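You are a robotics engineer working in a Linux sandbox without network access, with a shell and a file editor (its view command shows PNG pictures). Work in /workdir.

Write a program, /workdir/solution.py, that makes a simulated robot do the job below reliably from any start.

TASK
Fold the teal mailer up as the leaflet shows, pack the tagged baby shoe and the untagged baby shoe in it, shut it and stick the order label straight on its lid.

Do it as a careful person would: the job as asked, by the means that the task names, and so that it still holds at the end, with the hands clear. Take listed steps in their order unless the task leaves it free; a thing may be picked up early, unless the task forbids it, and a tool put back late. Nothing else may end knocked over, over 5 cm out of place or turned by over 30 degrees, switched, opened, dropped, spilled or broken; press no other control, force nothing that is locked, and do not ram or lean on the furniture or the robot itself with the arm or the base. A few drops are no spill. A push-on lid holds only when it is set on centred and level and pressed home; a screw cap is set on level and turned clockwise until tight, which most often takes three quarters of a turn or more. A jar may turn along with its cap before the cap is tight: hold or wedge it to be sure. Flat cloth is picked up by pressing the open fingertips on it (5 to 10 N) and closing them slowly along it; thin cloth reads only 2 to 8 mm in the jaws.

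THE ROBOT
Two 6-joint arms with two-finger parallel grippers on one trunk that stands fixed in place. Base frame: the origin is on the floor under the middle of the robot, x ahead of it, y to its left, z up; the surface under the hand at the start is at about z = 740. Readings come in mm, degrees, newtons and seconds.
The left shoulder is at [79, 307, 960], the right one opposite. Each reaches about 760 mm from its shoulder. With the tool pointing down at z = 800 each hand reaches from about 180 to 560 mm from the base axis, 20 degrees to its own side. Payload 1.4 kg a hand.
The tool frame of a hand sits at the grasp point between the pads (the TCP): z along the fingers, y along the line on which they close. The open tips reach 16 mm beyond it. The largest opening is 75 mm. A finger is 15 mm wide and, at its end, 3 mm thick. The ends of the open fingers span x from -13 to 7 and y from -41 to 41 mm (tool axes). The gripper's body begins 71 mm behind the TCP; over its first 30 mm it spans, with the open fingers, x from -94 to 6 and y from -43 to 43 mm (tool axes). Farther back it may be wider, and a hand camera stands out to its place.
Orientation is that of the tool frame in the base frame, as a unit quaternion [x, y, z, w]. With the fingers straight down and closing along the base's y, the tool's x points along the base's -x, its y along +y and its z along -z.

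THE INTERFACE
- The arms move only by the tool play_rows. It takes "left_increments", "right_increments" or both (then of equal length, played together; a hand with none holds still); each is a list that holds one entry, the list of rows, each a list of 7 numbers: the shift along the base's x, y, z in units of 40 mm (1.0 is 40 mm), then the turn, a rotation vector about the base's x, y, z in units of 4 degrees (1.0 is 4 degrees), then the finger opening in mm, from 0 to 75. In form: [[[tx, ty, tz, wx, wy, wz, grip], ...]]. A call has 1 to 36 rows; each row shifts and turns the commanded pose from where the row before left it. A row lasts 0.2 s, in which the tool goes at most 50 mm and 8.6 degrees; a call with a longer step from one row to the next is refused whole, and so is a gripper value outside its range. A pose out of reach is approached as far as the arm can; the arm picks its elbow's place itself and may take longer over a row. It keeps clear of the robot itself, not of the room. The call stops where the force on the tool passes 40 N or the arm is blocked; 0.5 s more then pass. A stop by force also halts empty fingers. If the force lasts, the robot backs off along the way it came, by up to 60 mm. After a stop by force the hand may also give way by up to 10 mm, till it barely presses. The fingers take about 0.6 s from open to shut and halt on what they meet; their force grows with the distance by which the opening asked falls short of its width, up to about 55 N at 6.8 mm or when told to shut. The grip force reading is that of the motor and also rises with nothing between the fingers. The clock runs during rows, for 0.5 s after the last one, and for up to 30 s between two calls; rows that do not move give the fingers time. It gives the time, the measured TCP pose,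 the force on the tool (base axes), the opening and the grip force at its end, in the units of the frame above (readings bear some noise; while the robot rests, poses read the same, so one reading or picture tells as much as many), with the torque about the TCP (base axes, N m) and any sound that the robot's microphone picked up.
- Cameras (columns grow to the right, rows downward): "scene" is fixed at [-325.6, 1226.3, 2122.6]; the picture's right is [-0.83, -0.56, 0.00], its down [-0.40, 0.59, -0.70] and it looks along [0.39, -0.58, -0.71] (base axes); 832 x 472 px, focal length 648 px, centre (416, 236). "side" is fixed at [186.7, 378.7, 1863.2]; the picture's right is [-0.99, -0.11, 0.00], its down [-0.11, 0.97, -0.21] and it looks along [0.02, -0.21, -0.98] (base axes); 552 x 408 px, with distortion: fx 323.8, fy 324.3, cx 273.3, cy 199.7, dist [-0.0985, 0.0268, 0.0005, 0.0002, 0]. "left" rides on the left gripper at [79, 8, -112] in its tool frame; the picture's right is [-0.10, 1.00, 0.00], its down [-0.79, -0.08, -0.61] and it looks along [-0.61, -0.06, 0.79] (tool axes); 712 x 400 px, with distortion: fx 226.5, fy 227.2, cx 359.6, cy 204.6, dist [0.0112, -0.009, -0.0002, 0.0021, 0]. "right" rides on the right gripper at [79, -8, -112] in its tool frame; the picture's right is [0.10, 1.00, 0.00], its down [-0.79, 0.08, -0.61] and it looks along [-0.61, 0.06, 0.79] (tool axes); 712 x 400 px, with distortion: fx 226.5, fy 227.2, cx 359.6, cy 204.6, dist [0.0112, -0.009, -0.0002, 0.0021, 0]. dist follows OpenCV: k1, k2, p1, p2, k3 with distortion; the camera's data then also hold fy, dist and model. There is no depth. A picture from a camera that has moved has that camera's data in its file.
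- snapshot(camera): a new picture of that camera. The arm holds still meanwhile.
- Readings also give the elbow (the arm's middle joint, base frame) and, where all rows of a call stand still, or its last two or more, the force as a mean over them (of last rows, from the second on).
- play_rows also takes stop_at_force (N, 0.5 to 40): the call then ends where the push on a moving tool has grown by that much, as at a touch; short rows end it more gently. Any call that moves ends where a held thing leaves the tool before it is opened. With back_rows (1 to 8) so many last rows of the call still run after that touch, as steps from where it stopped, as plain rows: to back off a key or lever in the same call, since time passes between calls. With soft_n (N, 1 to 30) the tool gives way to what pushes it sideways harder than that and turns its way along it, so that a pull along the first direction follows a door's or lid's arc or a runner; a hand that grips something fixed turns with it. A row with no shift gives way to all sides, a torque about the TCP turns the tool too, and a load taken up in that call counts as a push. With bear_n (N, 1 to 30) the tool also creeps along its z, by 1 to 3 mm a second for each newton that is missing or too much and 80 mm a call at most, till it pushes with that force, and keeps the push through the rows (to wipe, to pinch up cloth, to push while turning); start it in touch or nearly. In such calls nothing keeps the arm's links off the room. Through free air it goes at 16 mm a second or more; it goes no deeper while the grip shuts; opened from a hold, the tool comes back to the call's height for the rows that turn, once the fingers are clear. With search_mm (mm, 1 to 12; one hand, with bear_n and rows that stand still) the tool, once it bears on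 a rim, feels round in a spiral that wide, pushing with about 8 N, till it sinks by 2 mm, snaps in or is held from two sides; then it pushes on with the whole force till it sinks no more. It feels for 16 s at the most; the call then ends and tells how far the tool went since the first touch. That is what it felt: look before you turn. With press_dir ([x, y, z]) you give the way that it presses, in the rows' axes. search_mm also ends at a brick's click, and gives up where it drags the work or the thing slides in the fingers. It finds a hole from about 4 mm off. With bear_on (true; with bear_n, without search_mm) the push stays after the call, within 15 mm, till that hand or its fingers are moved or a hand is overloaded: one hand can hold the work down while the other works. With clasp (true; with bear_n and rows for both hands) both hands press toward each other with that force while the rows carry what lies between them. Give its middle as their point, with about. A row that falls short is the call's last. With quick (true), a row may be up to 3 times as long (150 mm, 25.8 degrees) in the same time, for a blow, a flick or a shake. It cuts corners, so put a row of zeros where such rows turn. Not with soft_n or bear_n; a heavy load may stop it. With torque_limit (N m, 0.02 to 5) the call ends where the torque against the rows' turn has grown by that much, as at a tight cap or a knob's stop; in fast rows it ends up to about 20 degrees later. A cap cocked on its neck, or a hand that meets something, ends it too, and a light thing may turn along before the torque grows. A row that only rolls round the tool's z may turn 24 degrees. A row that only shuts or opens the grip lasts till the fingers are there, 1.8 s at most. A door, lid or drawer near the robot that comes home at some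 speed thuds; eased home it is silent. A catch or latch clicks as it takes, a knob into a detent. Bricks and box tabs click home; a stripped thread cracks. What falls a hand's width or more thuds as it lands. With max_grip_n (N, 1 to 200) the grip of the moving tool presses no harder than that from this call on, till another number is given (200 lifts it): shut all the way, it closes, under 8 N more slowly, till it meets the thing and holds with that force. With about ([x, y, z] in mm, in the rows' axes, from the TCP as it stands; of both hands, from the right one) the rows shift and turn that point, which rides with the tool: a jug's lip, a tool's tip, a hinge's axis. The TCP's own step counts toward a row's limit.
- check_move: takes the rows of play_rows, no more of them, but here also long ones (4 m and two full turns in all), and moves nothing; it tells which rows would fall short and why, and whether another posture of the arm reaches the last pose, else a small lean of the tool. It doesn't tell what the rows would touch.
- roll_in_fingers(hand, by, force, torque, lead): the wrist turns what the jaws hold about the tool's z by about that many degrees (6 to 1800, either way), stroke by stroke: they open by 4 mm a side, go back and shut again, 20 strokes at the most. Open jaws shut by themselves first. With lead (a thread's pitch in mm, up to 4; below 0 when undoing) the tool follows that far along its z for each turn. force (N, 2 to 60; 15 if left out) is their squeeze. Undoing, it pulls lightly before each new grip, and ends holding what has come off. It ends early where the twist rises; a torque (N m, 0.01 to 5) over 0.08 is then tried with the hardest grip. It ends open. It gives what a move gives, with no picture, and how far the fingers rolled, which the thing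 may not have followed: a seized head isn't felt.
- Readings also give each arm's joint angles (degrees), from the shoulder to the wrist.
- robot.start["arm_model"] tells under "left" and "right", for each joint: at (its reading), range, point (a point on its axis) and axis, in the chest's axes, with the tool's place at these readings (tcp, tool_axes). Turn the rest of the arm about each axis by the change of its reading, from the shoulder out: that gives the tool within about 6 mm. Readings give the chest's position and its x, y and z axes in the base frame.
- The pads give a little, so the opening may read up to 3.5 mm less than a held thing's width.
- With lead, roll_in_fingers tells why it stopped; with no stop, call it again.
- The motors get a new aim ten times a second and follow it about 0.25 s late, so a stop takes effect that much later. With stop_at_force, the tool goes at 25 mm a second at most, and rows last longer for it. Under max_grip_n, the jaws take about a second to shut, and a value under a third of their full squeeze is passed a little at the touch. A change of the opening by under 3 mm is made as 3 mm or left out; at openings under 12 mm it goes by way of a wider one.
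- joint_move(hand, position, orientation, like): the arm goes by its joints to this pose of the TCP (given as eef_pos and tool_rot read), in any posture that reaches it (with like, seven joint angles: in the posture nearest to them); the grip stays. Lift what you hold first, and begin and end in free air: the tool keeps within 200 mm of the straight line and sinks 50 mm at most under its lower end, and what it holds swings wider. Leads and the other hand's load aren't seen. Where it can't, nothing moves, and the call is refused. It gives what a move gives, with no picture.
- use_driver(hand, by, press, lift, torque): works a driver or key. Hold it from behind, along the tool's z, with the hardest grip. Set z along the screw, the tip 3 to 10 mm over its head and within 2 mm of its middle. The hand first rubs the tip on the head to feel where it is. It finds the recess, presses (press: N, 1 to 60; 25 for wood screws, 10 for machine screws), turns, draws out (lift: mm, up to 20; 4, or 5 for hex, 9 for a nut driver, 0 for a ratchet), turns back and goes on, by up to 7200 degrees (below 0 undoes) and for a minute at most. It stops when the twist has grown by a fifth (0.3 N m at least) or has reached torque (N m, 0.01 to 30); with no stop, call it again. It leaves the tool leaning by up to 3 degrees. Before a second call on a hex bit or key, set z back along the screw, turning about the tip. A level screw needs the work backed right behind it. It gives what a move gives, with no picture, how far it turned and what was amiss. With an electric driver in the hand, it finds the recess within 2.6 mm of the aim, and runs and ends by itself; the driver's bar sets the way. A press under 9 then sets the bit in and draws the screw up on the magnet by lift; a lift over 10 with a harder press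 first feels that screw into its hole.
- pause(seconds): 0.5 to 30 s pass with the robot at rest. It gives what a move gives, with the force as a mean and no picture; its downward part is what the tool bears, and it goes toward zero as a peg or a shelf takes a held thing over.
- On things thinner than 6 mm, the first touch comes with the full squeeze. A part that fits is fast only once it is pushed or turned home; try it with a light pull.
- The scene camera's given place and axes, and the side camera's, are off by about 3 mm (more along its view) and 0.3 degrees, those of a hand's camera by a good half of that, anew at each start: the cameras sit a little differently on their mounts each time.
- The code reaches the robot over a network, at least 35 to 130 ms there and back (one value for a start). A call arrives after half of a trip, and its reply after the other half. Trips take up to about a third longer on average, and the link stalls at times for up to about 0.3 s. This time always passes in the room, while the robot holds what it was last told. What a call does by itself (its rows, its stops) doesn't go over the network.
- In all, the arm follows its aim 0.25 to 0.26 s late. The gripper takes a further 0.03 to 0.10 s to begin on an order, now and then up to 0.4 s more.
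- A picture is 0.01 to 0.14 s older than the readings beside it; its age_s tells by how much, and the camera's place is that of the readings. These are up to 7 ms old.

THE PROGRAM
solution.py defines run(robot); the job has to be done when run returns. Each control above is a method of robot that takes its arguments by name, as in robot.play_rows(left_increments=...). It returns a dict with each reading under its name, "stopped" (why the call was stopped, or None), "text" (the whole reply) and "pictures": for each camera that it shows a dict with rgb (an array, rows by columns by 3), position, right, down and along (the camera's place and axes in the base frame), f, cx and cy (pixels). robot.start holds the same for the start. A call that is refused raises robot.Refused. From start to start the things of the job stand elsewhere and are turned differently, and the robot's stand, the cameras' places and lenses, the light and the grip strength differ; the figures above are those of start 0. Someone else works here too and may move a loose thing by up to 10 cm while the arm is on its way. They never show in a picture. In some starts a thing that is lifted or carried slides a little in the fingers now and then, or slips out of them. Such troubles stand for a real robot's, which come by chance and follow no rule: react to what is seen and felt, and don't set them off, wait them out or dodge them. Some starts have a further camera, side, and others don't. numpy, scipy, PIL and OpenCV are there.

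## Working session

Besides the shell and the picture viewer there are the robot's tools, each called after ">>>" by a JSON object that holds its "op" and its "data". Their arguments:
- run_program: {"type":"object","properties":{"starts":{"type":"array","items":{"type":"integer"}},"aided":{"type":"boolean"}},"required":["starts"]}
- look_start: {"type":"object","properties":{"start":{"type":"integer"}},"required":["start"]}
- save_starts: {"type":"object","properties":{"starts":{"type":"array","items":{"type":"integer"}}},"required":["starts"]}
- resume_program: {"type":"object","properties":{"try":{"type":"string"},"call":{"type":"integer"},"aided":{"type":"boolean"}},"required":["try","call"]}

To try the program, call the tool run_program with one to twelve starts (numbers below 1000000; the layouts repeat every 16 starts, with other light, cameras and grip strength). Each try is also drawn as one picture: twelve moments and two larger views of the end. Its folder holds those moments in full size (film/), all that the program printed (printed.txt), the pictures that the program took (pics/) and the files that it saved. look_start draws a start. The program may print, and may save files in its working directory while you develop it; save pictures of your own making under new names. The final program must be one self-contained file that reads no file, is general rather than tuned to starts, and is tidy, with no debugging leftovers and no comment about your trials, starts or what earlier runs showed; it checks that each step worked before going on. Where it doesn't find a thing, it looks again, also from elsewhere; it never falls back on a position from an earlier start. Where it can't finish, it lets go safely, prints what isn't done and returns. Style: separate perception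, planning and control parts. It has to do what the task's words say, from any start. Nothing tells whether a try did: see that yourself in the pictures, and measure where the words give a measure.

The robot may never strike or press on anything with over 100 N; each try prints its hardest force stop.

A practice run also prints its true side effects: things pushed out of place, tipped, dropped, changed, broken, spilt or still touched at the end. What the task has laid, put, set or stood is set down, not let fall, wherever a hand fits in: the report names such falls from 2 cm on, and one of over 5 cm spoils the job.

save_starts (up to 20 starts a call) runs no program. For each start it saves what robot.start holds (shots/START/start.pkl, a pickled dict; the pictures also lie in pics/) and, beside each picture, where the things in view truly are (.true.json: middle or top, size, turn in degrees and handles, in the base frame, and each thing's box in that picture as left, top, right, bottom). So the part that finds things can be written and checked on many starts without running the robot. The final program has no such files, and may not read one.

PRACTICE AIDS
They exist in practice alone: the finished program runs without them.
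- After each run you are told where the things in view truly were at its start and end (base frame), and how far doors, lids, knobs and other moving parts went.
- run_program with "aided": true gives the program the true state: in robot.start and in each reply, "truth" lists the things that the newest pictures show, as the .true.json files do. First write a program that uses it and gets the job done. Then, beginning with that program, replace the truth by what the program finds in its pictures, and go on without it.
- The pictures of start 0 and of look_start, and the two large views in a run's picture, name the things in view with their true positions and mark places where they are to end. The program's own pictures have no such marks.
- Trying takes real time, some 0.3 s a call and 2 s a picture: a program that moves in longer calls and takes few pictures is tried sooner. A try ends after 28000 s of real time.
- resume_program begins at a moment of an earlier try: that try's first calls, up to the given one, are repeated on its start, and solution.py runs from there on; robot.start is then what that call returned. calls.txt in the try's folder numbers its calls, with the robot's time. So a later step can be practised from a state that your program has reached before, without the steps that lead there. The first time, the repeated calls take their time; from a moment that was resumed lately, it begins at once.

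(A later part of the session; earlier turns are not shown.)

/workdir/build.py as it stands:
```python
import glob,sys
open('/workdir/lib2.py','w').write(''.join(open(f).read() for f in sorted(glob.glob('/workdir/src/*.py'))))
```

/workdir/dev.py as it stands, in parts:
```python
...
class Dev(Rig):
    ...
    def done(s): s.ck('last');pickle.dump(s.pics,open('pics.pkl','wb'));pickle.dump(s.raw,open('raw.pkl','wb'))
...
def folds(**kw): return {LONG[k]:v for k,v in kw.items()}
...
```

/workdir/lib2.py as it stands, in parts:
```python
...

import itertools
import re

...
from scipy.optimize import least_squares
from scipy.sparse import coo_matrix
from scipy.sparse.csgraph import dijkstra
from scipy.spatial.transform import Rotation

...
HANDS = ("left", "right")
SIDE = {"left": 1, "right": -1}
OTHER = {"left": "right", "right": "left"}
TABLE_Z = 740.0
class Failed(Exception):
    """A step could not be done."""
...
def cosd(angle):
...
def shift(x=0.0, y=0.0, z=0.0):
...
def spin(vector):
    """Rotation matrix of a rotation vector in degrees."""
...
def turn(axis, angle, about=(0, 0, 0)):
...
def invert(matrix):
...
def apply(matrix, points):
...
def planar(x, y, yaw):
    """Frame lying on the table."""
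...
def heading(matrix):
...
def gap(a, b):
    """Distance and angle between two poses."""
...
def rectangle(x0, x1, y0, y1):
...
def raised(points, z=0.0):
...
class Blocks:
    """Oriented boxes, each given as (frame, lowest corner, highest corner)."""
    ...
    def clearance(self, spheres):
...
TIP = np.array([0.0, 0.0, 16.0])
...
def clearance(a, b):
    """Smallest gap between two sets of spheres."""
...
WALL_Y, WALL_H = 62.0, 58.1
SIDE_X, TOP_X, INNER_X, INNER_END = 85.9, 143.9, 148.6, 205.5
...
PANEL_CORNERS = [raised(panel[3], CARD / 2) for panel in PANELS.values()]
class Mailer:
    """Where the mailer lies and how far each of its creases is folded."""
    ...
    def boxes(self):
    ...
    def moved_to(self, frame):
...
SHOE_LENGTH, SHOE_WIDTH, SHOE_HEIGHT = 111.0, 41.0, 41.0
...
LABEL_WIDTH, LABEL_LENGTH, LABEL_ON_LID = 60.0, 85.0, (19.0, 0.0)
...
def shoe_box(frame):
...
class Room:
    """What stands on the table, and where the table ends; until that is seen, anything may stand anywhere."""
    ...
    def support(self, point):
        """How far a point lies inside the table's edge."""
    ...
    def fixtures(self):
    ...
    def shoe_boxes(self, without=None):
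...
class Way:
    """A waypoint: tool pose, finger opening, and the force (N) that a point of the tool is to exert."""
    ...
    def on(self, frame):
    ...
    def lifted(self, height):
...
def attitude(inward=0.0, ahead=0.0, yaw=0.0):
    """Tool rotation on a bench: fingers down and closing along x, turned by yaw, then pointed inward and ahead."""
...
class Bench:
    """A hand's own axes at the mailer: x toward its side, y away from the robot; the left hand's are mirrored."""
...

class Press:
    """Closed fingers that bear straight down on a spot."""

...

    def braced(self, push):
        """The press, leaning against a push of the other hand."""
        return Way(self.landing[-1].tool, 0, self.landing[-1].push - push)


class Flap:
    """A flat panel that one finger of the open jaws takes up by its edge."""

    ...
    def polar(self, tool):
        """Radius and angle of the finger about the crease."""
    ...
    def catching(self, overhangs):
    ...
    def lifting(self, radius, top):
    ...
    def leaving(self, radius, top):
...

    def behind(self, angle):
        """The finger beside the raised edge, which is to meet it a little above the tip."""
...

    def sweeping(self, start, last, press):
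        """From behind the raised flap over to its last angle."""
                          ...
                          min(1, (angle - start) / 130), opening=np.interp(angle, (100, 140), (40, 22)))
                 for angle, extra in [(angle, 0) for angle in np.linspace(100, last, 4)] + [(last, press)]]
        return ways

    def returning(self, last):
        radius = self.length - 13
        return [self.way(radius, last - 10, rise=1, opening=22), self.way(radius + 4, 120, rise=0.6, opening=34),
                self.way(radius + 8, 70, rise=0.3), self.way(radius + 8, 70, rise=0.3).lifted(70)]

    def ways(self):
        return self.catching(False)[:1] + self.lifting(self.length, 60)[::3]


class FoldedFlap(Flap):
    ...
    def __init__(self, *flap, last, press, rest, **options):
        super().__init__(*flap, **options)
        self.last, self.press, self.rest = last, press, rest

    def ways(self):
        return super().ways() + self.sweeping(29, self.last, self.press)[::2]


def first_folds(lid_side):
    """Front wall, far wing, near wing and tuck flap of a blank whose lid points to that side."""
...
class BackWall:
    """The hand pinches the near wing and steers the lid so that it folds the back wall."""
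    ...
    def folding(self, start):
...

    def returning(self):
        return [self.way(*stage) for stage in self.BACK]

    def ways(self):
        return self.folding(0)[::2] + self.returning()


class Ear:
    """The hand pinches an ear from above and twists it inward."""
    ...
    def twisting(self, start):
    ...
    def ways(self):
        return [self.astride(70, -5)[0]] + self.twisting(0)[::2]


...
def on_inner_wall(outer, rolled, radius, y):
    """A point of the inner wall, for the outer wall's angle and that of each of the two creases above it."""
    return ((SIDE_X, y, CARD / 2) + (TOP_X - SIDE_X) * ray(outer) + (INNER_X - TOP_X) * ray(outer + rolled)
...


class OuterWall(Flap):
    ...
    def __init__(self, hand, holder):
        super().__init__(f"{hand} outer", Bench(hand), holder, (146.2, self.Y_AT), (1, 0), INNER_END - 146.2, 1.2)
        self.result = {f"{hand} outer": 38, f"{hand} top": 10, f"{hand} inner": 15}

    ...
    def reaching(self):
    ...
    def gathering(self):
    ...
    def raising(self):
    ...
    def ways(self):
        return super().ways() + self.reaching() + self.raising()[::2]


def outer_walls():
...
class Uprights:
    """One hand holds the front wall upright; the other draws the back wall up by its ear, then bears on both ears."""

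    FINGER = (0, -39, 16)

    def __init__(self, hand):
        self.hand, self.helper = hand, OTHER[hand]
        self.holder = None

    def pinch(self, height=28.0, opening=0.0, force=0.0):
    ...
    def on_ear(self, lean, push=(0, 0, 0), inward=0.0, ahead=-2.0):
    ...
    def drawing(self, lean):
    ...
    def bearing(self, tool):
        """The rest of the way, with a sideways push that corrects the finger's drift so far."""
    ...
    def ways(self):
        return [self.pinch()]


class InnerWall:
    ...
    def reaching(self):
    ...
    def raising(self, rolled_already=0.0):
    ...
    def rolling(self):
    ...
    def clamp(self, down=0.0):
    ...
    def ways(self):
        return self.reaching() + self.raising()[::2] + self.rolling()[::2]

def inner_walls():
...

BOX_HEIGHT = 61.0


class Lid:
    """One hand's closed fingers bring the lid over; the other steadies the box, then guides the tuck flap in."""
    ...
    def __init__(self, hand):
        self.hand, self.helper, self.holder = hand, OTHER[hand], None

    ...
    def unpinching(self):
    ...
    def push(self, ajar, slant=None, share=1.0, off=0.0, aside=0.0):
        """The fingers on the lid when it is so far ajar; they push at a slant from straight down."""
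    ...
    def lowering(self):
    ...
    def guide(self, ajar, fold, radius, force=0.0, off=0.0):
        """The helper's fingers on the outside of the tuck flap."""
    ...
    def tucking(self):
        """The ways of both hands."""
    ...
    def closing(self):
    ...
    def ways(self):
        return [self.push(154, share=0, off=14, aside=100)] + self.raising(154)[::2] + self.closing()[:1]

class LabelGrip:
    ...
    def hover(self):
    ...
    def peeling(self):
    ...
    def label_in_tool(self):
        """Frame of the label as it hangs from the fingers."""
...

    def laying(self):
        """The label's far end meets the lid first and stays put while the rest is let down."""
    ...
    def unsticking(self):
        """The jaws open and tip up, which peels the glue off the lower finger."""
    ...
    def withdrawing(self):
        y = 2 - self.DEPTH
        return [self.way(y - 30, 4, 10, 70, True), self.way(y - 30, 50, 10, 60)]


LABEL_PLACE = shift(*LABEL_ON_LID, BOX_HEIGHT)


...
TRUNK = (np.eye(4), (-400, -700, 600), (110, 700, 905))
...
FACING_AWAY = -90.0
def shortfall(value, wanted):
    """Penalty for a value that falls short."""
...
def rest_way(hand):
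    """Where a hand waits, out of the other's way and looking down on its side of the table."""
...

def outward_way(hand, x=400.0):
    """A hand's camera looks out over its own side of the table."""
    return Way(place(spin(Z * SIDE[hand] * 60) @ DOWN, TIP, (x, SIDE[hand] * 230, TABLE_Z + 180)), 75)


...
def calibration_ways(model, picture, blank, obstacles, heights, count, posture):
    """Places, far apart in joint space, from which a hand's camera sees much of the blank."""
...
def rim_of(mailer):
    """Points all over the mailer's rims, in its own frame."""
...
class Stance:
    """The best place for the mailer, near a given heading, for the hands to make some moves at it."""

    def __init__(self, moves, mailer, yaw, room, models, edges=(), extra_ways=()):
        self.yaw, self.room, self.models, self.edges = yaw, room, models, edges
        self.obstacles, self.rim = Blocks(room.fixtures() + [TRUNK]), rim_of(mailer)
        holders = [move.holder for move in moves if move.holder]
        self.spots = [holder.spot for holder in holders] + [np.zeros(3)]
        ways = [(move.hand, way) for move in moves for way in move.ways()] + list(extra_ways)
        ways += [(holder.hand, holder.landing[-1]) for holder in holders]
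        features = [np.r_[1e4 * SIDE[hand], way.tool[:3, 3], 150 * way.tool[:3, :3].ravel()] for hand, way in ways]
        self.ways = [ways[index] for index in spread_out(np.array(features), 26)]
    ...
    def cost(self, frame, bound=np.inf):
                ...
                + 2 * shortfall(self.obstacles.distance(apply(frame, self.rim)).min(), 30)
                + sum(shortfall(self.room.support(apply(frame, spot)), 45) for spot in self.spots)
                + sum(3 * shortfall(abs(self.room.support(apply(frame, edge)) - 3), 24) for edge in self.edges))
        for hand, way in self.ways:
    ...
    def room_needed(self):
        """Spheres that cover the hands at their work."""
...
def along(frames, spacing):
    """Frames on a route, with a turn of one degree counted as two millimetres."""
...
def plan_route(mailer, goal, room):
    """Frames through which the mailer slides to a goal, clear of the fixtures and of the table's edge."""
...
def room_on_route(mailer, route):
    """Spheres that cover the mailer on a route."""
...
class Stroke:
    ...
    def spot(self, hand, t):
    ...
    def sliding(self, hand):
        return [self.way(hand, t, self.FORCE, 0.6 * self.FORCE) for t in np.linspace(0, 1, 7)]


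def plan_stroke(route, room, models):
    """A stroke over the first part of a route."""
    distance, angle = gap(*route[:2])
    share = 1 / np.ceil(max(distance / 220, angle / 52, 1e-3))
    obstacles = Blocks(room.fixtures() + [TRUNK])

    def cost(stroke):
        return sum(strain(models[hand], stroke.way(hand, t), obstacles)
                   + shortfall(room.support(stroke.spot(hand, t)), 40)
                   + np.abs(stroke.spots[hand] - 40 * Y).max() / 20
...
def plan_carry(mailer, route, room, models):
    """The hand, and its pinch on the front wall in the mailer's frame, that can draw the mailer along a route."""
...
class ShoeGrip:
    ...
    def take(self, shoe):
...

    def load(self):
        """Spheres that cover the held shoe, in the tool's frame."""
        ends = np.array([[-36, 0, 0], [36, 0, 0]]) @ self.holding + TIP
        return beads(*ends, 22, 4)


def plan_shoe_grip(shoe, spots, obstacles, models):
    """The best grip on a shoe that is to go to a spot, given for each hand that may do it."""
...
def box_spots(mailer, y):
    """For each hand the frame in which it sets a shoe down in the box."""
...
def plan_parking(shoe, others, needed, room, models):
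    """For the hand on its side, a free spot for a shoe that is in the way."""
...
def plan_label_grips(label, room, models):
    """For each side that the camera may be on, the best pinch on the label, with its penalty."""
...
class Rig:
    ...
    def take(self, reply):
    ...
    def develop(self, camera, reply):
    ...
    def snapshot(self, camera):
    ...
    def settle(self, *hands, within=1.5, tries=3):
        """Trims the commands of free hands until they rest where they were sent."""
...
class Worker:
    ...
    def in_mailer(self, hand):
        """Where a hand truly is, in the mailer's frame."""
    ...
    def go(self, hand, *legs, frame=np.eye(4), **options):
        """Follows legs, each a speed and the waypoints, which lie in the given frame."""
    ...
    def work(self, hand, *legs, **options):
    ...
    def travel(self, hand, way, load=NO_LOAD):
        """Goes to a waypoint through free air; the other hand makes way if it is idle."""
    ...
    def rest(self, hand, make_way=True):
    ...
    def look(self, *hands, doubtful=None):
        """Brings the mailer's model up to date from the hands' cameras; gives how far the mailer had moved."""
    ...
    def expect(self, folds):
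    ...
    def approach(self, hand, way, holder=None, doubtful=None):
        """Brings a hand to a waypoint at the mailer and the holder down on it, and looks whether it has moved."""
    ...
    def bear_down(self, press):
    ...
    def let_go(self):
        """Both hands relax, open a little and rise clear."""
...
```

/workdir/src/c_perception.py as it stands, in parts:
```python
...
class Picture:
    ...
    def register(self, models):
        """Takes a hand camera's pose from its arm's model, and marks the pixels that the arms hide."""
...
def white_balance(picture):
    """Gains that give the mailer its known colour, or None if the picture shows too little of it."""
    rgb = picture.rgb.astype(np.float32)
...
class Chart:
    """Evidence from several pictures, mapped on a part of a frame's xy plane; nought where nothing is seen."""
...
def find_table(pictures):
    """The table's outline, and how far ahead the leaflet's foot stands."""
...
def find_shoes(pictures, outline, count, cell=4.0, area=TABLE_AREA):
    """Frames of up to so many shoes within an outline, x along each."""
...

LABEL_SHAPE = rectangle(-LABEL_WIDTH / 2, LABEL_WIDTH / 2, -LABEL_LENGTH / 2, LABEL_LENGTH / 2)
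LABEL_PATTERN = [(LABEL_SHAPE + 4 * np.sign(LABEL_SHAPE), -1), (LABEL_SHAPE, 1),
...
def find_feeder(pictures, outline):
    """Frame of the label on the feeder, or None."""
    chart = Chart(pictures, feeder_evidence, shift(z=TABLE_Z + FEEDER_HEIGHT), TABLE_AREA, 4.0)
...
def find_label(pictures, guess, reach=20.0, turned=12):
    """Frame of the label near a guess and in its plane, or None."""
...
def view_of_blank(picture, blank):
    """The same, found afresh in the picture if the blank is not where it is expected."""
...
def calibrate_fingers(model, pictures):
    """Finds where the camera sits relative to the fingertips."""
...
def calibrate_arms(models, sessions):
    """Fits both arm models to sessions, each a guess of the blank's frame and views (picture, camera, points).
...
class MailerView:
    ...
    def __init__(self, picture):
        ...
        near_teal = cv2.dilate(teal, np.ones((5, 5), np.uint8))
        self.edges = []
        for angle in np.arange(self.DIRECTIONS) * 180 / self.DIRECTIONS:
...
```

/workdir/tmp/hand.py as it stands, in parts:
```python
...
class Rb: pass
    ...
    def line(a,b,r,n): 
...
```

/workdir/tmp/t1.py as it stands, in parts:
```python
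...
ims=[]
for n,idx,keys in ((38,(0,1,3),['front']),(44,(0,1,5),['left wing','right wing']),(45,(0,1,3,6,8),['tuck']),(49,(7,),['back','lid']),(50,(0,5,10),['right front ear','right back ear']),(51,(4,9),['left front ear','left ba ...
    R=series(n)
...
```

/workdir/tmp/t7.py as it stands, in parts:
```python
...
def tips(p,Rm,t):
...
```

```bash
cd /workdir && python3 - <<'E'
s=open('src/d_recipes.py').read()
def rep(a,b,n=1):
    global s
    assert s.count(a)>=1,a
    s=s.replace(a,b)
rep('''class Press:
    """Closed''','''def by(hand, ways):
    """Ways paired with their hand. Each move lists its telling ways so, for choosing where to make it."""
    return [(hand, way) for way in ways]


class Press:
    """Closed''')
rep('''        return Way(self.landing[-1].tool, 0, self.landing[-1].push - push)
''','''        return Way(self.landing[-1].tool, 0, self.landing[-1].push - push)

    def ways(self):
        return by(self.hand, self.landing[-1:])
''')
rep("return self.catching(False)[:1] + self.lifting(self.length, 60)[::3]","return self.holder.ways() + by(self.hand, self.catching(False)[:1] + self.lifting(self.length, 60)[::3])")
rep("super().ways() + self.sweeping(29, self.last, self.press)[::2]","super().ways() + by(self.hand, self.sweeping(29)[::2])")
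rep("return self.folding(0)[::2] + self.returning()","return self.holder.ways() + by(self.hand, self.folding(0)[::2] + self.returning())")
rep("return [self.astride(70, -5)[0]] + self.twisting(0)[::2]","return self.holder.ways() + by(self.hand, [self.astride(70, -5)[0]] + self.twisting(0)[::2])")
rep("super().ways() + self.reaching() + self.raising()[::2]","super().ways() + by(self.hand, self.reaching() + self.raising()[::2])")
rep("return [self.pinch()]","return by(self.hand, [self.pinch()]) + by(self.helper, [self.on_ear(30), self.on_ear(0)])")
rep("        self.hand, self.helper = hand, OTHER[hand]\n        self.holder = None\n","        self.hand, self.helper = hand, OTHER[hand]\n")
rep("return self.reaching() + self.raising()[::2] + self.rolling()[::2]","ways = by(self.hand, self.reaching() + self.raising()[::2] + self.rolling()[::2])\n        return ways + (self.holder.ways() if self.holder else [])")
rep("self.hand, self.helper, self.holder = hand, OTHER[hand], None","self.hand, self.helper = hand, OTHER[hand]")
rep("return [self.push(154, share=0, off=14, aside=100)] + self.raising(154)[::2] + self.closing()[:1]","return (by(self.hand, [self.push(154, share=0, off=14, aside=100), *self.raising(154)[::2], self.push(0)])\n                + by(self.helper, [self.pinch(), self.unpinching()[-1], self.guide(46, 91, 36, off=25)]))")
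rep('''        return [self.way(y - 30, 4, 10, 70, True), self.way(y - 30, 50, 10, 60)]


LABEL_PLACE = shift(*LABEL_ON_LID, BOX_HEIGHT)
''','''        return [self.way(y - 30, 4, 10, 70, True), self.way(y - 30, 50, 10, 60)]

    def ways(self):
        return by(self.hand, [way.on(LABEL_PLACE) for way in self.laying()[::4] + self.withdrawing()])
''')
rep("BOX_HEIGHT = 61.0\n","BOX_HEIGHT = 61.0\nLABEL_PLACE = shift(*LABEL_ON_LID, BOX_HEIGHT)\n")
# sweeping belongs to the folded flap
i=s.index("    def behind(self, angle):");j=s.index("    def ways(self):",i)
body=s[i:j];s=s[:i]+s[j:]
body=body.replace("def sweeping(self, start, last, press):","def sweeping(self, start):").replace("np.linspace(100, last, 4)] + [(last, press)]]","np.linspace(100, self.last, 4)] + [(self.last, self.press)]]").replace("def returning(self, last):","def returning(self):").replace("self.way(radius, last - 10,","self.way(radius, self.last - 10,")
rep("        self.last, self.press, self.rest = last, press, rest\n\n","        self.last, self.press, self.rest = last, press, rest\n\n"+body)
open('src/d_recipes.py','w').write(s)

s=open('src/d_routes.py').read()
rep('''    def __init__(self, moves, mailer, yaw, room, models, edges=(), extra_ways=()):
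        self.yaw, self.room, self.models, self.edges = yaw, room, models, edges
        self.obstacles, self.rim = Blocks(room.fixtures() + [TRUNK]), rim_of(mailer)
        holders = [move.holder for move in moves if move.holder]
        self.spots = [holder.spot for holder in holders] + [np.zeros(3)]
        ways = [(move.hand, way) for move in moves for way in move.ways()] + list(extra_ways)
        ways += [(holder.hand, holder.landing[-1]) for holder in holders]
''','''    def __init__(self, moves, mailer, yaw, room, models):
        self.yaw, self.room, self.models = yaw, room, models
        self.obstacles, self.rim = Blocks(room.fixtures() + [TRUNK]), rim_of(mailer)
        self.edges = [move.edge for move in moves if isinstance(move, Flap)]
        ways = [pair for move in moves for pair in move.ways()]
''')
rep('''                + sum(shortfall(self.room.support(apply(frame, spot)), 45) for spot in self.spots)
''','''                + shortfall(min(map(self.room.support, apply(frame, PANEL_CORNERS[0]))), -12 if self.flat else 8)
''')
rep("        self.edges = [","        self.flat = mailer.folds[\"back\"] < 30\n        self.edges = [")
s=s.replace("-12 if self.flat else 8","self.least_support").replace('self.flat = mailer.folds["back"] < 30','self.least_support = -20 if mailer.folds["back"] < 30 else 10')
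open('src/d_routes.py','w').write(s)
E
cat > src/f_job.py <<'E'


# =============================================================================
# The job
# =============================================================================

def check(condition, trouble):
    if not condition:
        raise Failed(trouble)


class Job(Worker):
    """The steps. Each starts from what it sees and raises Failed unless it sees or feels that it worked."""

    def __init__(self, robot):
        super().__init__(robot)
        self.sessions = []
        self.stance = self.lid_side = self.label_grip = None

    # ----- Getting to know the room and the arms -----

    def look_round(self, what, find, pictures=None):
        """Looks from more and more places until the thing is found."""
        pictures = pictures or [self.rig.snapshot(camera) for camera in ("scene", *HANDS)]
        found = find(pictures)
        for hand, way in viewpoints():
            if found is None:
                self.travel(hand, way)
                pictures.append(self.rig.snapshot(hand))
                found = find(pictures)
        check(found is not None, f"{what} is not in sight")
        return found

    def find_mailer(self):
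        pictures = [self.rig.develop(camera, self.rig.robot.start) for camera in ("scene", *HANDS)]
        for picture in pictures[1:]:
            calibrate_fingers(self.rig.models[picture.camera], [picture])
        self.mailer = Mailer(self.look_round("the mailer", find_blank, pictures))

    def calibrate(self, heights, count):
        """Learns the arms' errors from views of the blank; a first and a last view show whether it lay still."""
        first, second = HANDS
        self.rest(second)
        pictures = [self.rig.snapshot(second)]
        for hand in HANDS:
            self.rest(OTHER[hand])
            for way in calibration_ways(self.rig.models[hand], self.rig.develop(hand, self.rig.robot.start),
                                        self.mailer.frame, self.obstacles(), heights, count, self.rig[hand].aim):
                self.travel(hand, way)
                self.rig.grip(hand, 75, rows=1)
                pictures.append(self.rig.snapshot(hand))
        pictures.append(self.rig.snapshot(first))
        views = [(picture, *view) for picture in pictures if (view := view_of_blank(picture, self.mailer.frame))]
        check(views, "the blank's outline is not to be seen")
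        seen = views[-1][0].pose @ invert(views[-1][1])
        self.mailer = Mailer(planar(*seen[:2, 3], heading(seen)))
        check(all(sum(view[0].camera == hand for view in views) >= 3 for hand in HANDS), "too few views of the blank")
        models = copy.deepcopy(self.rig.models)
        frame, misfit = calibrate_arms(models, self.sessions + [(self.mailer.frame, views)])
        check(misfit < 4.0, "the views of the blank do not agree")
        self.sessions.append((frame, views))
        self.mailer = Mailer(frame)
        for hand, model in self.rig.models.items():
            own = [view[0] for view in views if view[0].camera == hand]
            model.params = models[hand].params
            calibrate_fingers(model, own)
            self.rig.gains[hand] = np.median([picture.gain for picture in own], axis=0)

    def survey_room(self):
        pictures = []
        for hand in HANDS[::-1]:
            for way in (outward_way(hand), rest_way(hand)):
                self.travel(hand, way)
                pictures.append(self.rig.snapshot(hand))
        pictures.append(self.rig.snapshot("scene"))
        earlier = [view[0] for view in self.sessions[-1][1]]
        for picture in earlier:
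            picture.register(self.rig.models)
        outline, leaflet_foot = find_table(pictures + earlier)
        label = self.look_round("the label", lambda seen: find_feeder(seen, outline), pictures)
        self.room = Room(outline, leaflet_foot, label)
        self.find_loose_shoes(2, pictures)

    def find_loose_shoes(self, count, pictures=None):
        def find(seen):
            shoes = [shoe for shoe in find_shoes(seen, self.room.outline, 2) if not self.is_packed(shoe)]
            return shoes[:count] if len(shoes) >= count else None

        self.room.shoes = self.look_round("a shoe", find, pictures)

    def is_packed(self, shoe):
        inside = (np.abs(apply(invert(self.mailer.frame), shoe[:3, 3])[:2]) < (SIDE_X, WALL_Y)).all()
        return inside and self.mailer.folds["left inner"] > 60

    # ----- Bringing the mailer where the hands can work on it -----

    def choose_flat_stance(self):
        def effort(side):
            distance, angle = gap(self.mailer.frame, stances[side].frame)
            return stances[side].least + distance / 40 + angle / 8

        stances = {side: Stance(first_folds(side) + [BackWall(side)], self.mailer, FACING_AWAY + 90 * SIDE[side],
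                                self.room, self.rig.models) for side in HANDS}
        self.lid_side = min(HANDS, key=effort)
        self.stance = stances[self.lid_side]

    def choose_box_stance(self):
        ears = [Ear(hand, wall) for hand in HANDS for wall in ("front", "back")]
        self.stance = Stance(ears + outer_walls() + [Uprights("right")] + inner_walls(), self.mailer, FACING_AWAY,
                             self.room, self.rig.models)

    def choose_packing_stance(self):
        options = []
        for cost, grip in plan_label_grips(self.room.label, self.room, self.rig.models):
            stance = Stance([Lid(OTHER[grip.hand]), grip], self.mailer, FACING_AWAY, self.room, self.rig.models)
            options.append((cost + stance.least, grip, stance))
        _, self.label_grip, self.stance = min(options, key=lambda option: option[0])

    def take_stance(self, tolerance=40.0):
        """Moves the mailer, and any shoe in its way, until it lies about as well as planned."""
        for _ in range(8):
            if self.stance.cost(self.mailer.frame) < self.stance.least + tolerance:
                return self.clear_shoes(self.stance.room_needed())
            route = plan_route(self.mailer, self.stance.frame, self.room)
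            self.clear_shoes(np.vstack([self.stance.room_needed(), room_on_route(self.mailer, route)]))
            (self.carry if self.mailer.folds["front"] > 55 else self.slide)(route)
            tolerance = min(tolerance, 10.0) + 2
        raise Failed("the mailer will not go where the hands can work on it")

    def clear_shoes(self, needed):
        for index, shoe in enumerate(self.room.shoes):
            if Blocks([shoe_box(shoe)]).clearance(needed) < 12:
                spots = plan_parking(shoe, self.room.shoe_boxes(without=shoe), needed, self.room, self.rig.models)
                grip = self.pick_shoe(index, spots)
                self.put_shoe(grip, spots[grip.hand])
                self.room.shoes.insert(index, spots[grip.hand])

    def slide(self, route):
        stroke = plan_stroke(route, self.room, self.rig.models)
        for hand in HANDS:
            self.travel(hand, stroke.way(hand, 0).lifted(70))
        if self.look(*HANDS) > 25:
            return
        self.rig.move([(100, {hand: [stroke.way(hand, 0).lifted(20)] for hand in HANDS}),
                       (50, {hand: stroke.landing(hand) for hand in HANDS}),
                       (90, {hand: stroke.sliding(hand) for hand in HANDS})])
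        for _ in range(2):
            behind = {hand: (stroke.spot(hand, 1) - apply(self.rig[hand].tool, TIP)) * (1, 1, 0) for hand in HANDS}
            if max(map(np.linalg.norm, behind.values())) > 7:
                self.rig.move([(50, {hand: [stroke.further(hand, self.rig[hand].goal, behind[hand])] for hand in HANDS})])
        reached = stroke.reached({hand: apply(self.rig[hand].tool, TIP) for hand in HANDS})
        ends = {hand: Way(self.rig[hand].tool, 0) for hand in HANDS}
        self.rig.move([(100, {hand: [Way(way.tool, 0, -4 * Z), way, way.lifted(15), way.lifted(90)]
                              for hand, way in ends.items()})])
        self.mailer = self.mailer.moved_to(reached)
        self.look(*HANDS)

    def carry(self, route):
        """Draws the mailer along by its front wall."""
        hand, astride = plan_carry(self.mailer, route, self.room, self.rig.models)
        self.rest(OTHER[hand])
        self.approach(hand, astride.lifted(65))
        self.work(hand, (80, astride))
        self.pinch(hand, "the front wall")
        self.go(hand, (100, *[astride.opened(0).on(frame) for frame in along([self.mailer.frame] + route[1:], 50)]))
        self.mailer = self.mailer.moved_to(route[-1])
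        self.rig.settle(hand, within=3, tries=1)
        self.rig.grip(hand, astride.opening)
        self.work(hand, (120, astride.lifted(90)))
        self.look(hand)

    def pinch(self, hand, what):
        check(0.6 < self.rig.grip(hand, 0, max_grip_n=200) < 5, f"{what} is not between the fingers")

    # ----- Folding -----

    def lift_edge(self, flap, top):
        hand, overhangs = flap.hand, self.room.support(apply(self.mailer.frame, flap.edge)) < 3
        self.work(flap.holder.hand, (60, flap.holder.braced(3 * flap.inward)))
        landing = flap.landing(overhangs)
        self.work(hand, (120, landing[0].lifted(20)), (60, landing[0].lifted(4)), (30, *landing),
                  (20, *flap.catching(overhangs)))
        radius = np.clip(flap.polar(self.in_mailer(hand))[0], flap.length - 6, flap.length + 6)
        self.work(hand, (50, *flap.lifting(radius, top)))
        held = flap.polar(self.in_mailer(hand))[0] > radius - 7
        self.work(hand, (100, *flap.leaving(radius, top)))
        self.work(flap.holder.hand, (60, flap.holder.braced(0 * Z)))
        return held

    def fold_flap(self, number):
        flap = first_folds(self.lid_side)[number]
        hand, name = flap.hand, flap.name
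        self.take_stance()
        self.approach(hand, flap.hover, flap.holder, {name: (-3, 105)})
        for _ in range(3):
            if self.mailer.folds[name] < 16:
                self.expect({name: 29 if self.lift_edge(flap, 60) else 5})
                self.work(hand, (120, flap.hover))
                self.look(hand, doubtful={name: (-3, 50)})
        start = min(self.mailer.folds[name], 80)
        check(start >= 16, "the edge slips off the finger")
        behind = flap.behind(start)[0]
        self.work(hand, (120, behind.lifted(40)), (70, behind), (45, *flap.sweeping(start)),
                  (100, *flap.returning()))
        self.expect({name: flap.rest})
        self.look(hand, doubtful={name: (-3, 105)})
        check(self.mailer.folds[name] > flap.rest - 14, "it has sprung back")

    def fold_back_wall(self):
        move = BackWall(self.lid_side)
        self.take_stance()

        def astride():
            return move.way(self.mailer.folds["back"], self.mailer.folds["lid"], 0, 32)

        self.approach(move.hand, astride().lifted(70), move.holder, {"back": (0, 80), "lid": (-80, 0)})
        self.rig.settle(move.hand)
        self.work(move.hand, (80, astride()))
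        self.pinch(move.hand, "the wing")
        self.work(move.hand, (60, *move.folding(self.mailer.folds["back"])), (80, *move.returning()))
        self.rig.grip(move.hand, 40)
        self.work(move.hand, (100, move.returning()[-1].opened(40).lifted(70)))
        self.expect(move.RESULT)
        self.look(move.hand, doubtful={"back": (0, 90), "lid": (-90, 0)})
        check(self.mailer.folds["back"] > 52, "it has sprung back")

    def fold_ear(self, hand, wall):
        ear = Ear(hand, wall)
        self.take_stance()

        def astride():
            return ear.astride(self.mailer.folds[wall], self.mailer.folds[ear.name])

        self.approach(hand, astride()[0].lifted(60), ear.holder)
        opened, shut = astride()
        self.work(hand, (80, opened), (40, shut))
        self.pinch(hand, "the ear")
        self.work(hand, (100, *ear.twisting(self.mailer.folds[ear.name]), *ear.returning()))
        self.rig.grip(hand, 36, rows=2)
        self.work(hand, (120, ear.returning()[-1].opened(36).lifted(60)))
        self.expect({ear.name: 77})
        self.look(hand, doubtful={ear.name: (-15, 95)})
        check(self.mailer.folds[ear.name] > 62, "it has sprung back")

    def raise_outer_wall(self, number):
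        wall = outer_walls()[number]
        hand = wall.hand
        self.take_stance()
        self.approach(hand, wall.hover, wall.holder)
        if self.mailer.folds[f"{hand} inner"] < 10:
            check(self.lift_edge(wall, 72), "the edge slips off the finger")
            self.expect({f"{hand} inner": 15})
        self.work(hand, (100, *wall.reaching()), (50, *wall.gathering(), wall.pinch(25, 31)))
        self.pinch(hand, "the inner wall")
        self.work(hand, (65, *wall.raising()))
        self.rig.grip(hand, 30, rows=2)
        self.work(hand, (120, wall.raising()[-1].opened(30).lifted(60)))
        self.expect(wall.result)
        self.look(hand, doubtful={wall.name: (0, 60)})
        check(self.mailer.folds[wall.name] > 22, "it has sprung back")

    def hold_walls_upright(self, hand):
        move = Uprights(hand)
        self.travel(move.helper, move.on_ear(30).lifted(80).on(self.mailer.frame))
        self.approach(hand, move.pinch(90, 45))
        self.work(hand, (100, move.pinch(opening=45)))
        self.pinch(hand, "the front wall")
        self.work(hand, (40, move.pinch(), move.pinch(force=7)))
        self.expect({"front": 90})
        self.look(move.helper, doubtful={"back": (50, 90)})
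        lean = 93 - self.mailer.folds["back"]
        self.work(move.helper, (120, move.on_ear(lean).lifted(15)))
        self.rig.settle(move.helper)
        self.work(move.helper, (30, *move.drawing(max(lean, 18))))
        self.work(move.helper, (40, *move.bearing(self.in_mailer(move.helper))))
        self.expect({"back": 91})
        self.work(hand, (120, move.pinch(), *[move.pinch(opening=20)] * 2, move.pinch(110, 20)))

    def lock_side(self, number):
        wall = inner_walls()[number]
        hand, clicks = wall.hand, self.rig.clicks
        self.take_stance()
        if wall.holder is None:
            self.hold_walls_upright(hand)
        self.approach(hand, wall.hover, wall.holder)
        self.work(hand, (150, *wall.reaching()), (50, *wall.raising(self.mailer.folds[f"{hand} top"])),
                  (40, *wall.rolling()))
        for squeeze, force in ((7, 18), (4, 26), (25, 26)):
            if self.rig.clicks < clicks + 2:
                self.work(hand, (30, *[wall.clamp()] * 4), max_grip_n=200)
                self.rig.grip(hand, 0, rows=2, max_grip_n=squeeze)
                self.work(hand, (30, wall.clamp(6), wall.clamp(force)))
        self.work(hand, (100, wall.astride(13, 6), *[wall.astride(13, 18)] * 2, wall.astride(85, 18)), max_grip_n=200)
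        if self.rig.clicks < clicks + 2:
            self.expect({f"{hand} outer": 46, f"{hand} top": 42, f"{hand} inner": 48})
            raise Failed("the tabs did not click into their slots")
        self.expect(wall.result)

    # ----- Packing -----

    def pick_shoe(self, index, spots):
        """Takes a shoe up; gives the grip."""
        for _ in range(4):
            shoe = self.room.shoes[index]
            obstacles = Blocks([TRUNK] + self.room.fixtures() + self.room.shoe_boxes(without=shoe) + self.mailer.boxes())
            grip = plan_shoe_grip(shoe, spots, obstacles, self.rig.models)
            self.rest(OTHER[grip.hand])
            self.travel(grip.hand, grip.take(shoe).lifted(80))
            others = [other for other in self.room.shoes if other is not shoe]
            seen = find_shoe_near(self.rig.snapshot(grip.hand), shoe, others)
            if seen is None or self.is_packed(seen):
                self.find_loose_shoes(len(self.room.shoes))
                continue
            self.room.shoes[index] = seen
            if np.dot(gap(seen, shoe), (1, 1)) > 25:
                continue
            self.go(grip.hand, (100, grip.take(seen).lifted(45)), (70, grip.take(seen)))
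            self.rig.grip(grip.hand, 0, rows=6, max_grip_n=18)
            self.go(grip.hand, (80, grip.take(seen).opened(0).lifted(35)))
            if self.holds_shoe(grip.hand):
                del self.room.shoes[index]
                return grip
            self.rig.grip(grip.hand, grip.OPENING, max_grip_n=200)
        raise Failed("the shoe will not be picked up")

    def holds_shoe(self, hand):
        return 15 < self.rig[hand].width < 60

    def put_shoe(self, grip, spot, height=35.0):
        hand, put = grip.hand, grip.put(spot)
        self.travel(hand, put.lifted(height), grip.load())
        self.rig.settle(hand)
        if self.holds_shoe(hand):
            self.go(hand, (70, put.lifted(10)), (40, put))
        if not self.holds_shoe(hand):
            self.find_loose_shoes(len(self.room.shoes) + 1)
            raise Failed("the shoe has slipped out")
        opening = self.rig[hand].width + 8
        self.rig.grip(hand, opening, max_grip_n=200)
        self.go(hand, (90, put.opened(opening).lifted(height + 25)))

    def pack_shoe(self, y):
        self.take_stance()
        index = int(np.argmin([gap(shoe, self.mailer.frame)[0] for shoe in self.room.shoes]))
        grip = self.pick_shoe(index, box_spots(self.mailer, y))
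        self.travel(grip.hand, grip.put(box_spots(self.mailer, y)[grip.hand]).lifted(80), grip.load())
        self.look(grip.hand)
        self.put_shoe(grip, box_spots(self.mailer, y)[grip.hand], 80)
        if not shoe_lies_at(self.rig.snapshot(grip.hand), self.mailer.frame @ shift(y=y)):
            self.find_loose_shoes(len(self.room.shoes) + 1)
            raise Failed("the shoe is not in the box")

    # ----- Shutting and labelling -----

    def shut_lid(self):
        lid = Lid(OTHER[self.label_grip.hand])
        hand, helper = lid.hand, lid.helper
        self.take_stance()
        self.approach(helper, lid.pinch(85, 30), doubtful={"lid": (-80, 60)})
        self.rig.settle(helper, within=2)
        self.work(helper, (60, lid.pinch(opening=30)))
        self.pinch(helper, "the front wall")
        self.work(helper, (40, lid.pinch(force=4)))
        ajar = max(75.0, 180 - self.mailer.folds["back"] - self.mailer.folds["lid"])
        self.approach(hand, lid.push(ajar, share=0, off=14, aside=100))
        self.work(hand, (100, lid.push(ajar, share=0, off=14)), (70, *lid.raising(ajar)))
        self.work(helper, (100, lid.pinch(), *[lid.pinch(opening=14)] * 2, *lid.unpinching()))
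        self.work(hand, (50, *lid.lowering()))
        self.expect({"lid": 42})
        self.look(helper, doubtful={"lid": (20, 60)})
        self.work(helper, (100, lid.guide(46, 91, 36, off=25)))
        self.rig.move([(30, {who: [way.on(self.mailer.frame) for way in ways] for who, ways in lid.tucking().items()})])
        self.work(hand, (30, *lid.closing()))
        self.expect(lid.RESULT)
        height = apply(self.in_mailer(hand), TIP)[2]
        self.work(hand, (30, lid.push(0, share=0), lid.push(0, share=0, off=15)), (100, lid.push(0, share=0, off=60)))
        self.look(*HANDS, doubtful={"lid": (-20, 93)})
        check(height < BOX_HEIGHT + 7 and self.mailer.folds["lid"] > 74, "the lid does not go down")

    def pick_label(self):
        grip = self.label_grip
        hand = grip.hand
        for _ in range(3):
            expected = self.room.label
            self.travel(hand, grip.hover().on(expected))
            self.rig.settle(hand, within=1)
            seen = find_label([self.rig.snapshot(hand)], expected)
            self.room.label = seen if seen is not None else self.look_round(
                "the label", lambda pictures: find_feeder(pictures, self.room.outline))
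            if seen is not None and np.dot(gap(seen, expected), (1, 1)) < 20:
                break
        else:
            raise Failed("the label is not where it seemed to be")
        self.go(hand, (50, grip.pinch()), frame=self.room.label)
        self.rig.settle(hand, within=1)
        self.rig.grip(hand, 0, rows=4, max_grip_n=200)
        self.go(hand, (50, *grip.peeling()), frame=self.room.label)
        check(self.label_in_hand() is not None, "the label is not between the fingers")

    def label_in_hand(self):
        """The label's frame in the tool's frame, or None."""
        tool = self.rig[self.label_grip.hand].tool
        seen = find_label([self.rig.snapshot(self.label_grip.hand)], tool @ self.label_grip.label_in_tool(), 12.0)
        return None if seen is None else invert(tool) @ seen

    def stick_label(self):
        grip = self.label_grip
        hand, lid = grip.hand, Lid(OTHER[grip.hand])
        x, y = LABEL_ON_LID
        steady = lid.press(x + SIDE[hand] * (LABEL_WIDTH / 2 + 22), y - 6, 6)
        self.approach(lid.hand, steady.hover)
        self.bear_down(steady)
        laying = [way.on(LABEL_PLACE) for way in grip.laying()]
        self.travel(hand, laying[0].lifted(25).on(self.mailer.frame), grip.load())
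        self.rig.settle(hand, within=1)
        self.look(*HANDS)
        self.work(hand, (30, *laying))
        press = lid.press(x, y + 15, 12)
        self.work(lid.hand, (50, steady.landing[0], steady.landing[0].lifted(8), press.landing[0].lifted(8),
                             *press.landing))
        frame = self.mailer.frame @ LABEL_PLACE
        self.go(hand, (40, *grip.unsticking()), (20, grip.withdrawing()[0]), (50, grip.withdrawing()[1]), frame=frame)

    def smooth_label(self):
        """Dabs the label down all over, which also presses the lid home, and looks at both."""
        lid = Lid(OTHER[self.label_grip.hand])
        self.rest(lid.helper)
        self.approach(lid.hand, lid.press(*LABEL_ON_LID, 0).hover, doubtful={"lid": (60, 93)})
        for dx, dy in ((0, 33), (-18, 5), (18, 5), (0, -10), (-17, -32), (17, -32)):
            dab = lid.press(LABEL_ON_LID[0] + dx, LABEL_ON_LID[1] + dy, 8)
            self.work(lid.hand, (80, dab.landing[0].lifted(10 + 120 * cosd(min(90, self.mailer.folds["lid"])))),
                      (40, *dab.landing, dab.landing[0].lifted(10)))
        self.work(lid.hand, (100, dab.hover.lifted(30)))
        self.expect(lid.RESULT)
        self.look(lid.hand, doubtful={"lid": (60, 93)})
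        check(self.mailer.folds["lid"] > 85, "the lid has come up again")
        check(find_label([self.rig.snapshot(lid.hand)], self.mailer.frame @ LABEL_PLACE) is not None,
              "the label is not on the lid")

    def withdraw(self):
        for hand in HANDS:
            self.rest(hand)

    STEPS = (
        ("find the mailer", find_mailer),
        ("calibrate the arms", calibrate, (150, 205), 5),
        ("survey the table", survey_room),
        ("choose a place for the blank", choose_flat_stance),
        ("lay the blank ready", take_stance, 10.0),
        ("calibrate the arms again", calibrate, (70, 130), 6),
        ("fold the front wall", fold_flap, 0),
        ("fold the first lid wing", fold_flap, 1),
        ("fold the second lid wing", fold_flap, 2),
        ("fold the tuck flap", fold_flap, 3),
        ("fold the back wall", fold_back_wall),
        ("choose a place for the sides", choose_box_stance),
        ("turn the mailer", take_stance, 10.0),
        ("fold the right front ear", fold_ear, "right", "front"),
        ("fold the right back ear", fold_ear, "right", "back"),
        ("fold the left front ear", fold_ear, "left", "front"),
        ("fold the left back ear", fold_ear, "left", "back"),
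        ("raise the right outer wall", raise_outer_wall, 0),
        ("raise the left outer wall", raise_outer_wall, 1),
        ("lock the right side", lock_side, 0),
        ("lock the left side", lock_side, 1),
        ("choose a place for packing", choose_packing_stance),
        ("set the box ready", take_stance, 10.0),
        ("pack the first shoe", pack_shoe, 23.0),
        ("pack the second shoe", pack_shoe, -25.0),
        ("shut the lid", shut_lid),
        ("take the label", pick_label),
        ("stick the label on", stick_label),
        ("press the label and the lid down", smooth_label),
        ("withdraw the hands", withdraw))

    def persist(self, name, step, *arguments):
        """Tries a step several times, letting go in between; tells whether it was done."""
        for _ in range(5):
            try:
                step(self, *arguments)
                return True
            except (Failed, self.rig.robot.Refused) as trouble:
                print(f"Trouble trying to {name}: {trouble}.")
                self.let_go()
        return False


def run(robot):
    job = Job(robot)
    for number, step in enumerate(Job.STEPS):
        if not job.persist(*step):
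            print("Not done:", "; ".join(name for name, *_ in Job.STEPS[number:]) + ".")
            return
    print("The mailer is folded, packed, shut and labelled.")
E
python3 - <<'E'
def edit(path,pairs):
    s=open(path).read()
    for a,b in pairs:
        assert a in s,(path,a)
        s=s.replace(a,b)
    open(path,'w').write(s)
edit('/workdir/src/a_geometry.py',[("import itertools\n","import copy\nimport itertools\n"),("from scipy.sparse import coo_matrix\nfrom scipy.sparse.csgraph import dijkstra\n","")])
edit('/workdir/src/d_routes.py',[('''def outward_way(hand, x=400.0):''','''def outward_way(hand, x=400.0, y=230.0):'''),("(x, SIDE[hand] * 230, TABLE_Z + 180)), 75)\n",'''(x, SIDE[hand] * y, TABLE_Z + 180)), 75)


def viewpoints():
    """Hands and places from which to look for a thing that is missing."""
    for hand in HANDS:
        yield hand, outward_way(hand)
        yield hand, Bench(hand).way(attitude(10, 15, 40), TIP, (80, 0, 190), 75).on(planar(400, 0, FACING_AWAY))
        yield hand, outward_way(hand, 470, 380)
        yield hand, outward_way(hand, 280, 380)
        yield hand, rest_way(hand)
'''),
('''for t in np.linspace(0, 1, 7)]
''','''for t in np.linspace(0, 1, 7)]

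    def further(self, hand, tool, behind):
        """The last way, sent on by as much as the finger lags behind."""
        return Way(shift(*behind) @ tool, 0, self.sliding(hand)[-1].push)

    def reached(self, tips):
        """The blank's frame if it has followed the fingertips."""
        lines = [points["left"] - points["right"] for points in (tips, self.spots)]
        yaw = np.subtract(*[np.degrees(np.arctan2(line[1], line[0])) for line in lines])
        return planar(*(sum(tips.values()) - spin(Z * yaw) @ sum(self.spots.values()))[:2] / 2, yaw)
''')])
edit('/workdir/src/d_recipes.py',[('''    def laying(self):''','''    def load(self):
        """Spheres that cover the label, in the tool's frame."""
        return np.c_[apply(self.label_in_tool(), raised(rectangle(-22, 22, 0, 35))), np.full(4, 8.0)]

    def laying(self):''')])
edit('/workdir/src/c_perception.py',[('''LABEL_SHAPE = rectangle(''','''def find_shoe_near(picture, expected, others):
    """The shoe nearest to its expected frame, other known shoes aside, headed like that frame; or None."""
    area = np.repeat(expected[:2, 3], 2) + (-190, 190, -190, 190)
    shoes = [shoe for shoe in find_shoes([picture], rectangle(*area), 2, 2.5, area)
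             if all(gap(shoe, other)[0] > min(35, gap(shoe, expected)[0]) for other in others)]
    if not shoes:
        return None
    shoe = min(shoes, key=lambda shoe: gap(shoe, expected)[0])
    return shoe @ turn(Z, 180 * (gap(shoe, expected)[1] > 90))


def shoe_lies_at(picture, spot):
    chart = Chart([picture], shoe_evidence, spot @ shift(z=SHOE_HEIGHT * 0.7), (-50, 50, -16, 16), 2.0)
    return (chart.values > 0).sum() > 0.35 * chart.seen.sum()


LABEL_SHAPE = rectangle(''')])
E
python3 build.py; python3 -c "import lib2"; wc -l lib2.py
```

```text
2575 lib2.py
```

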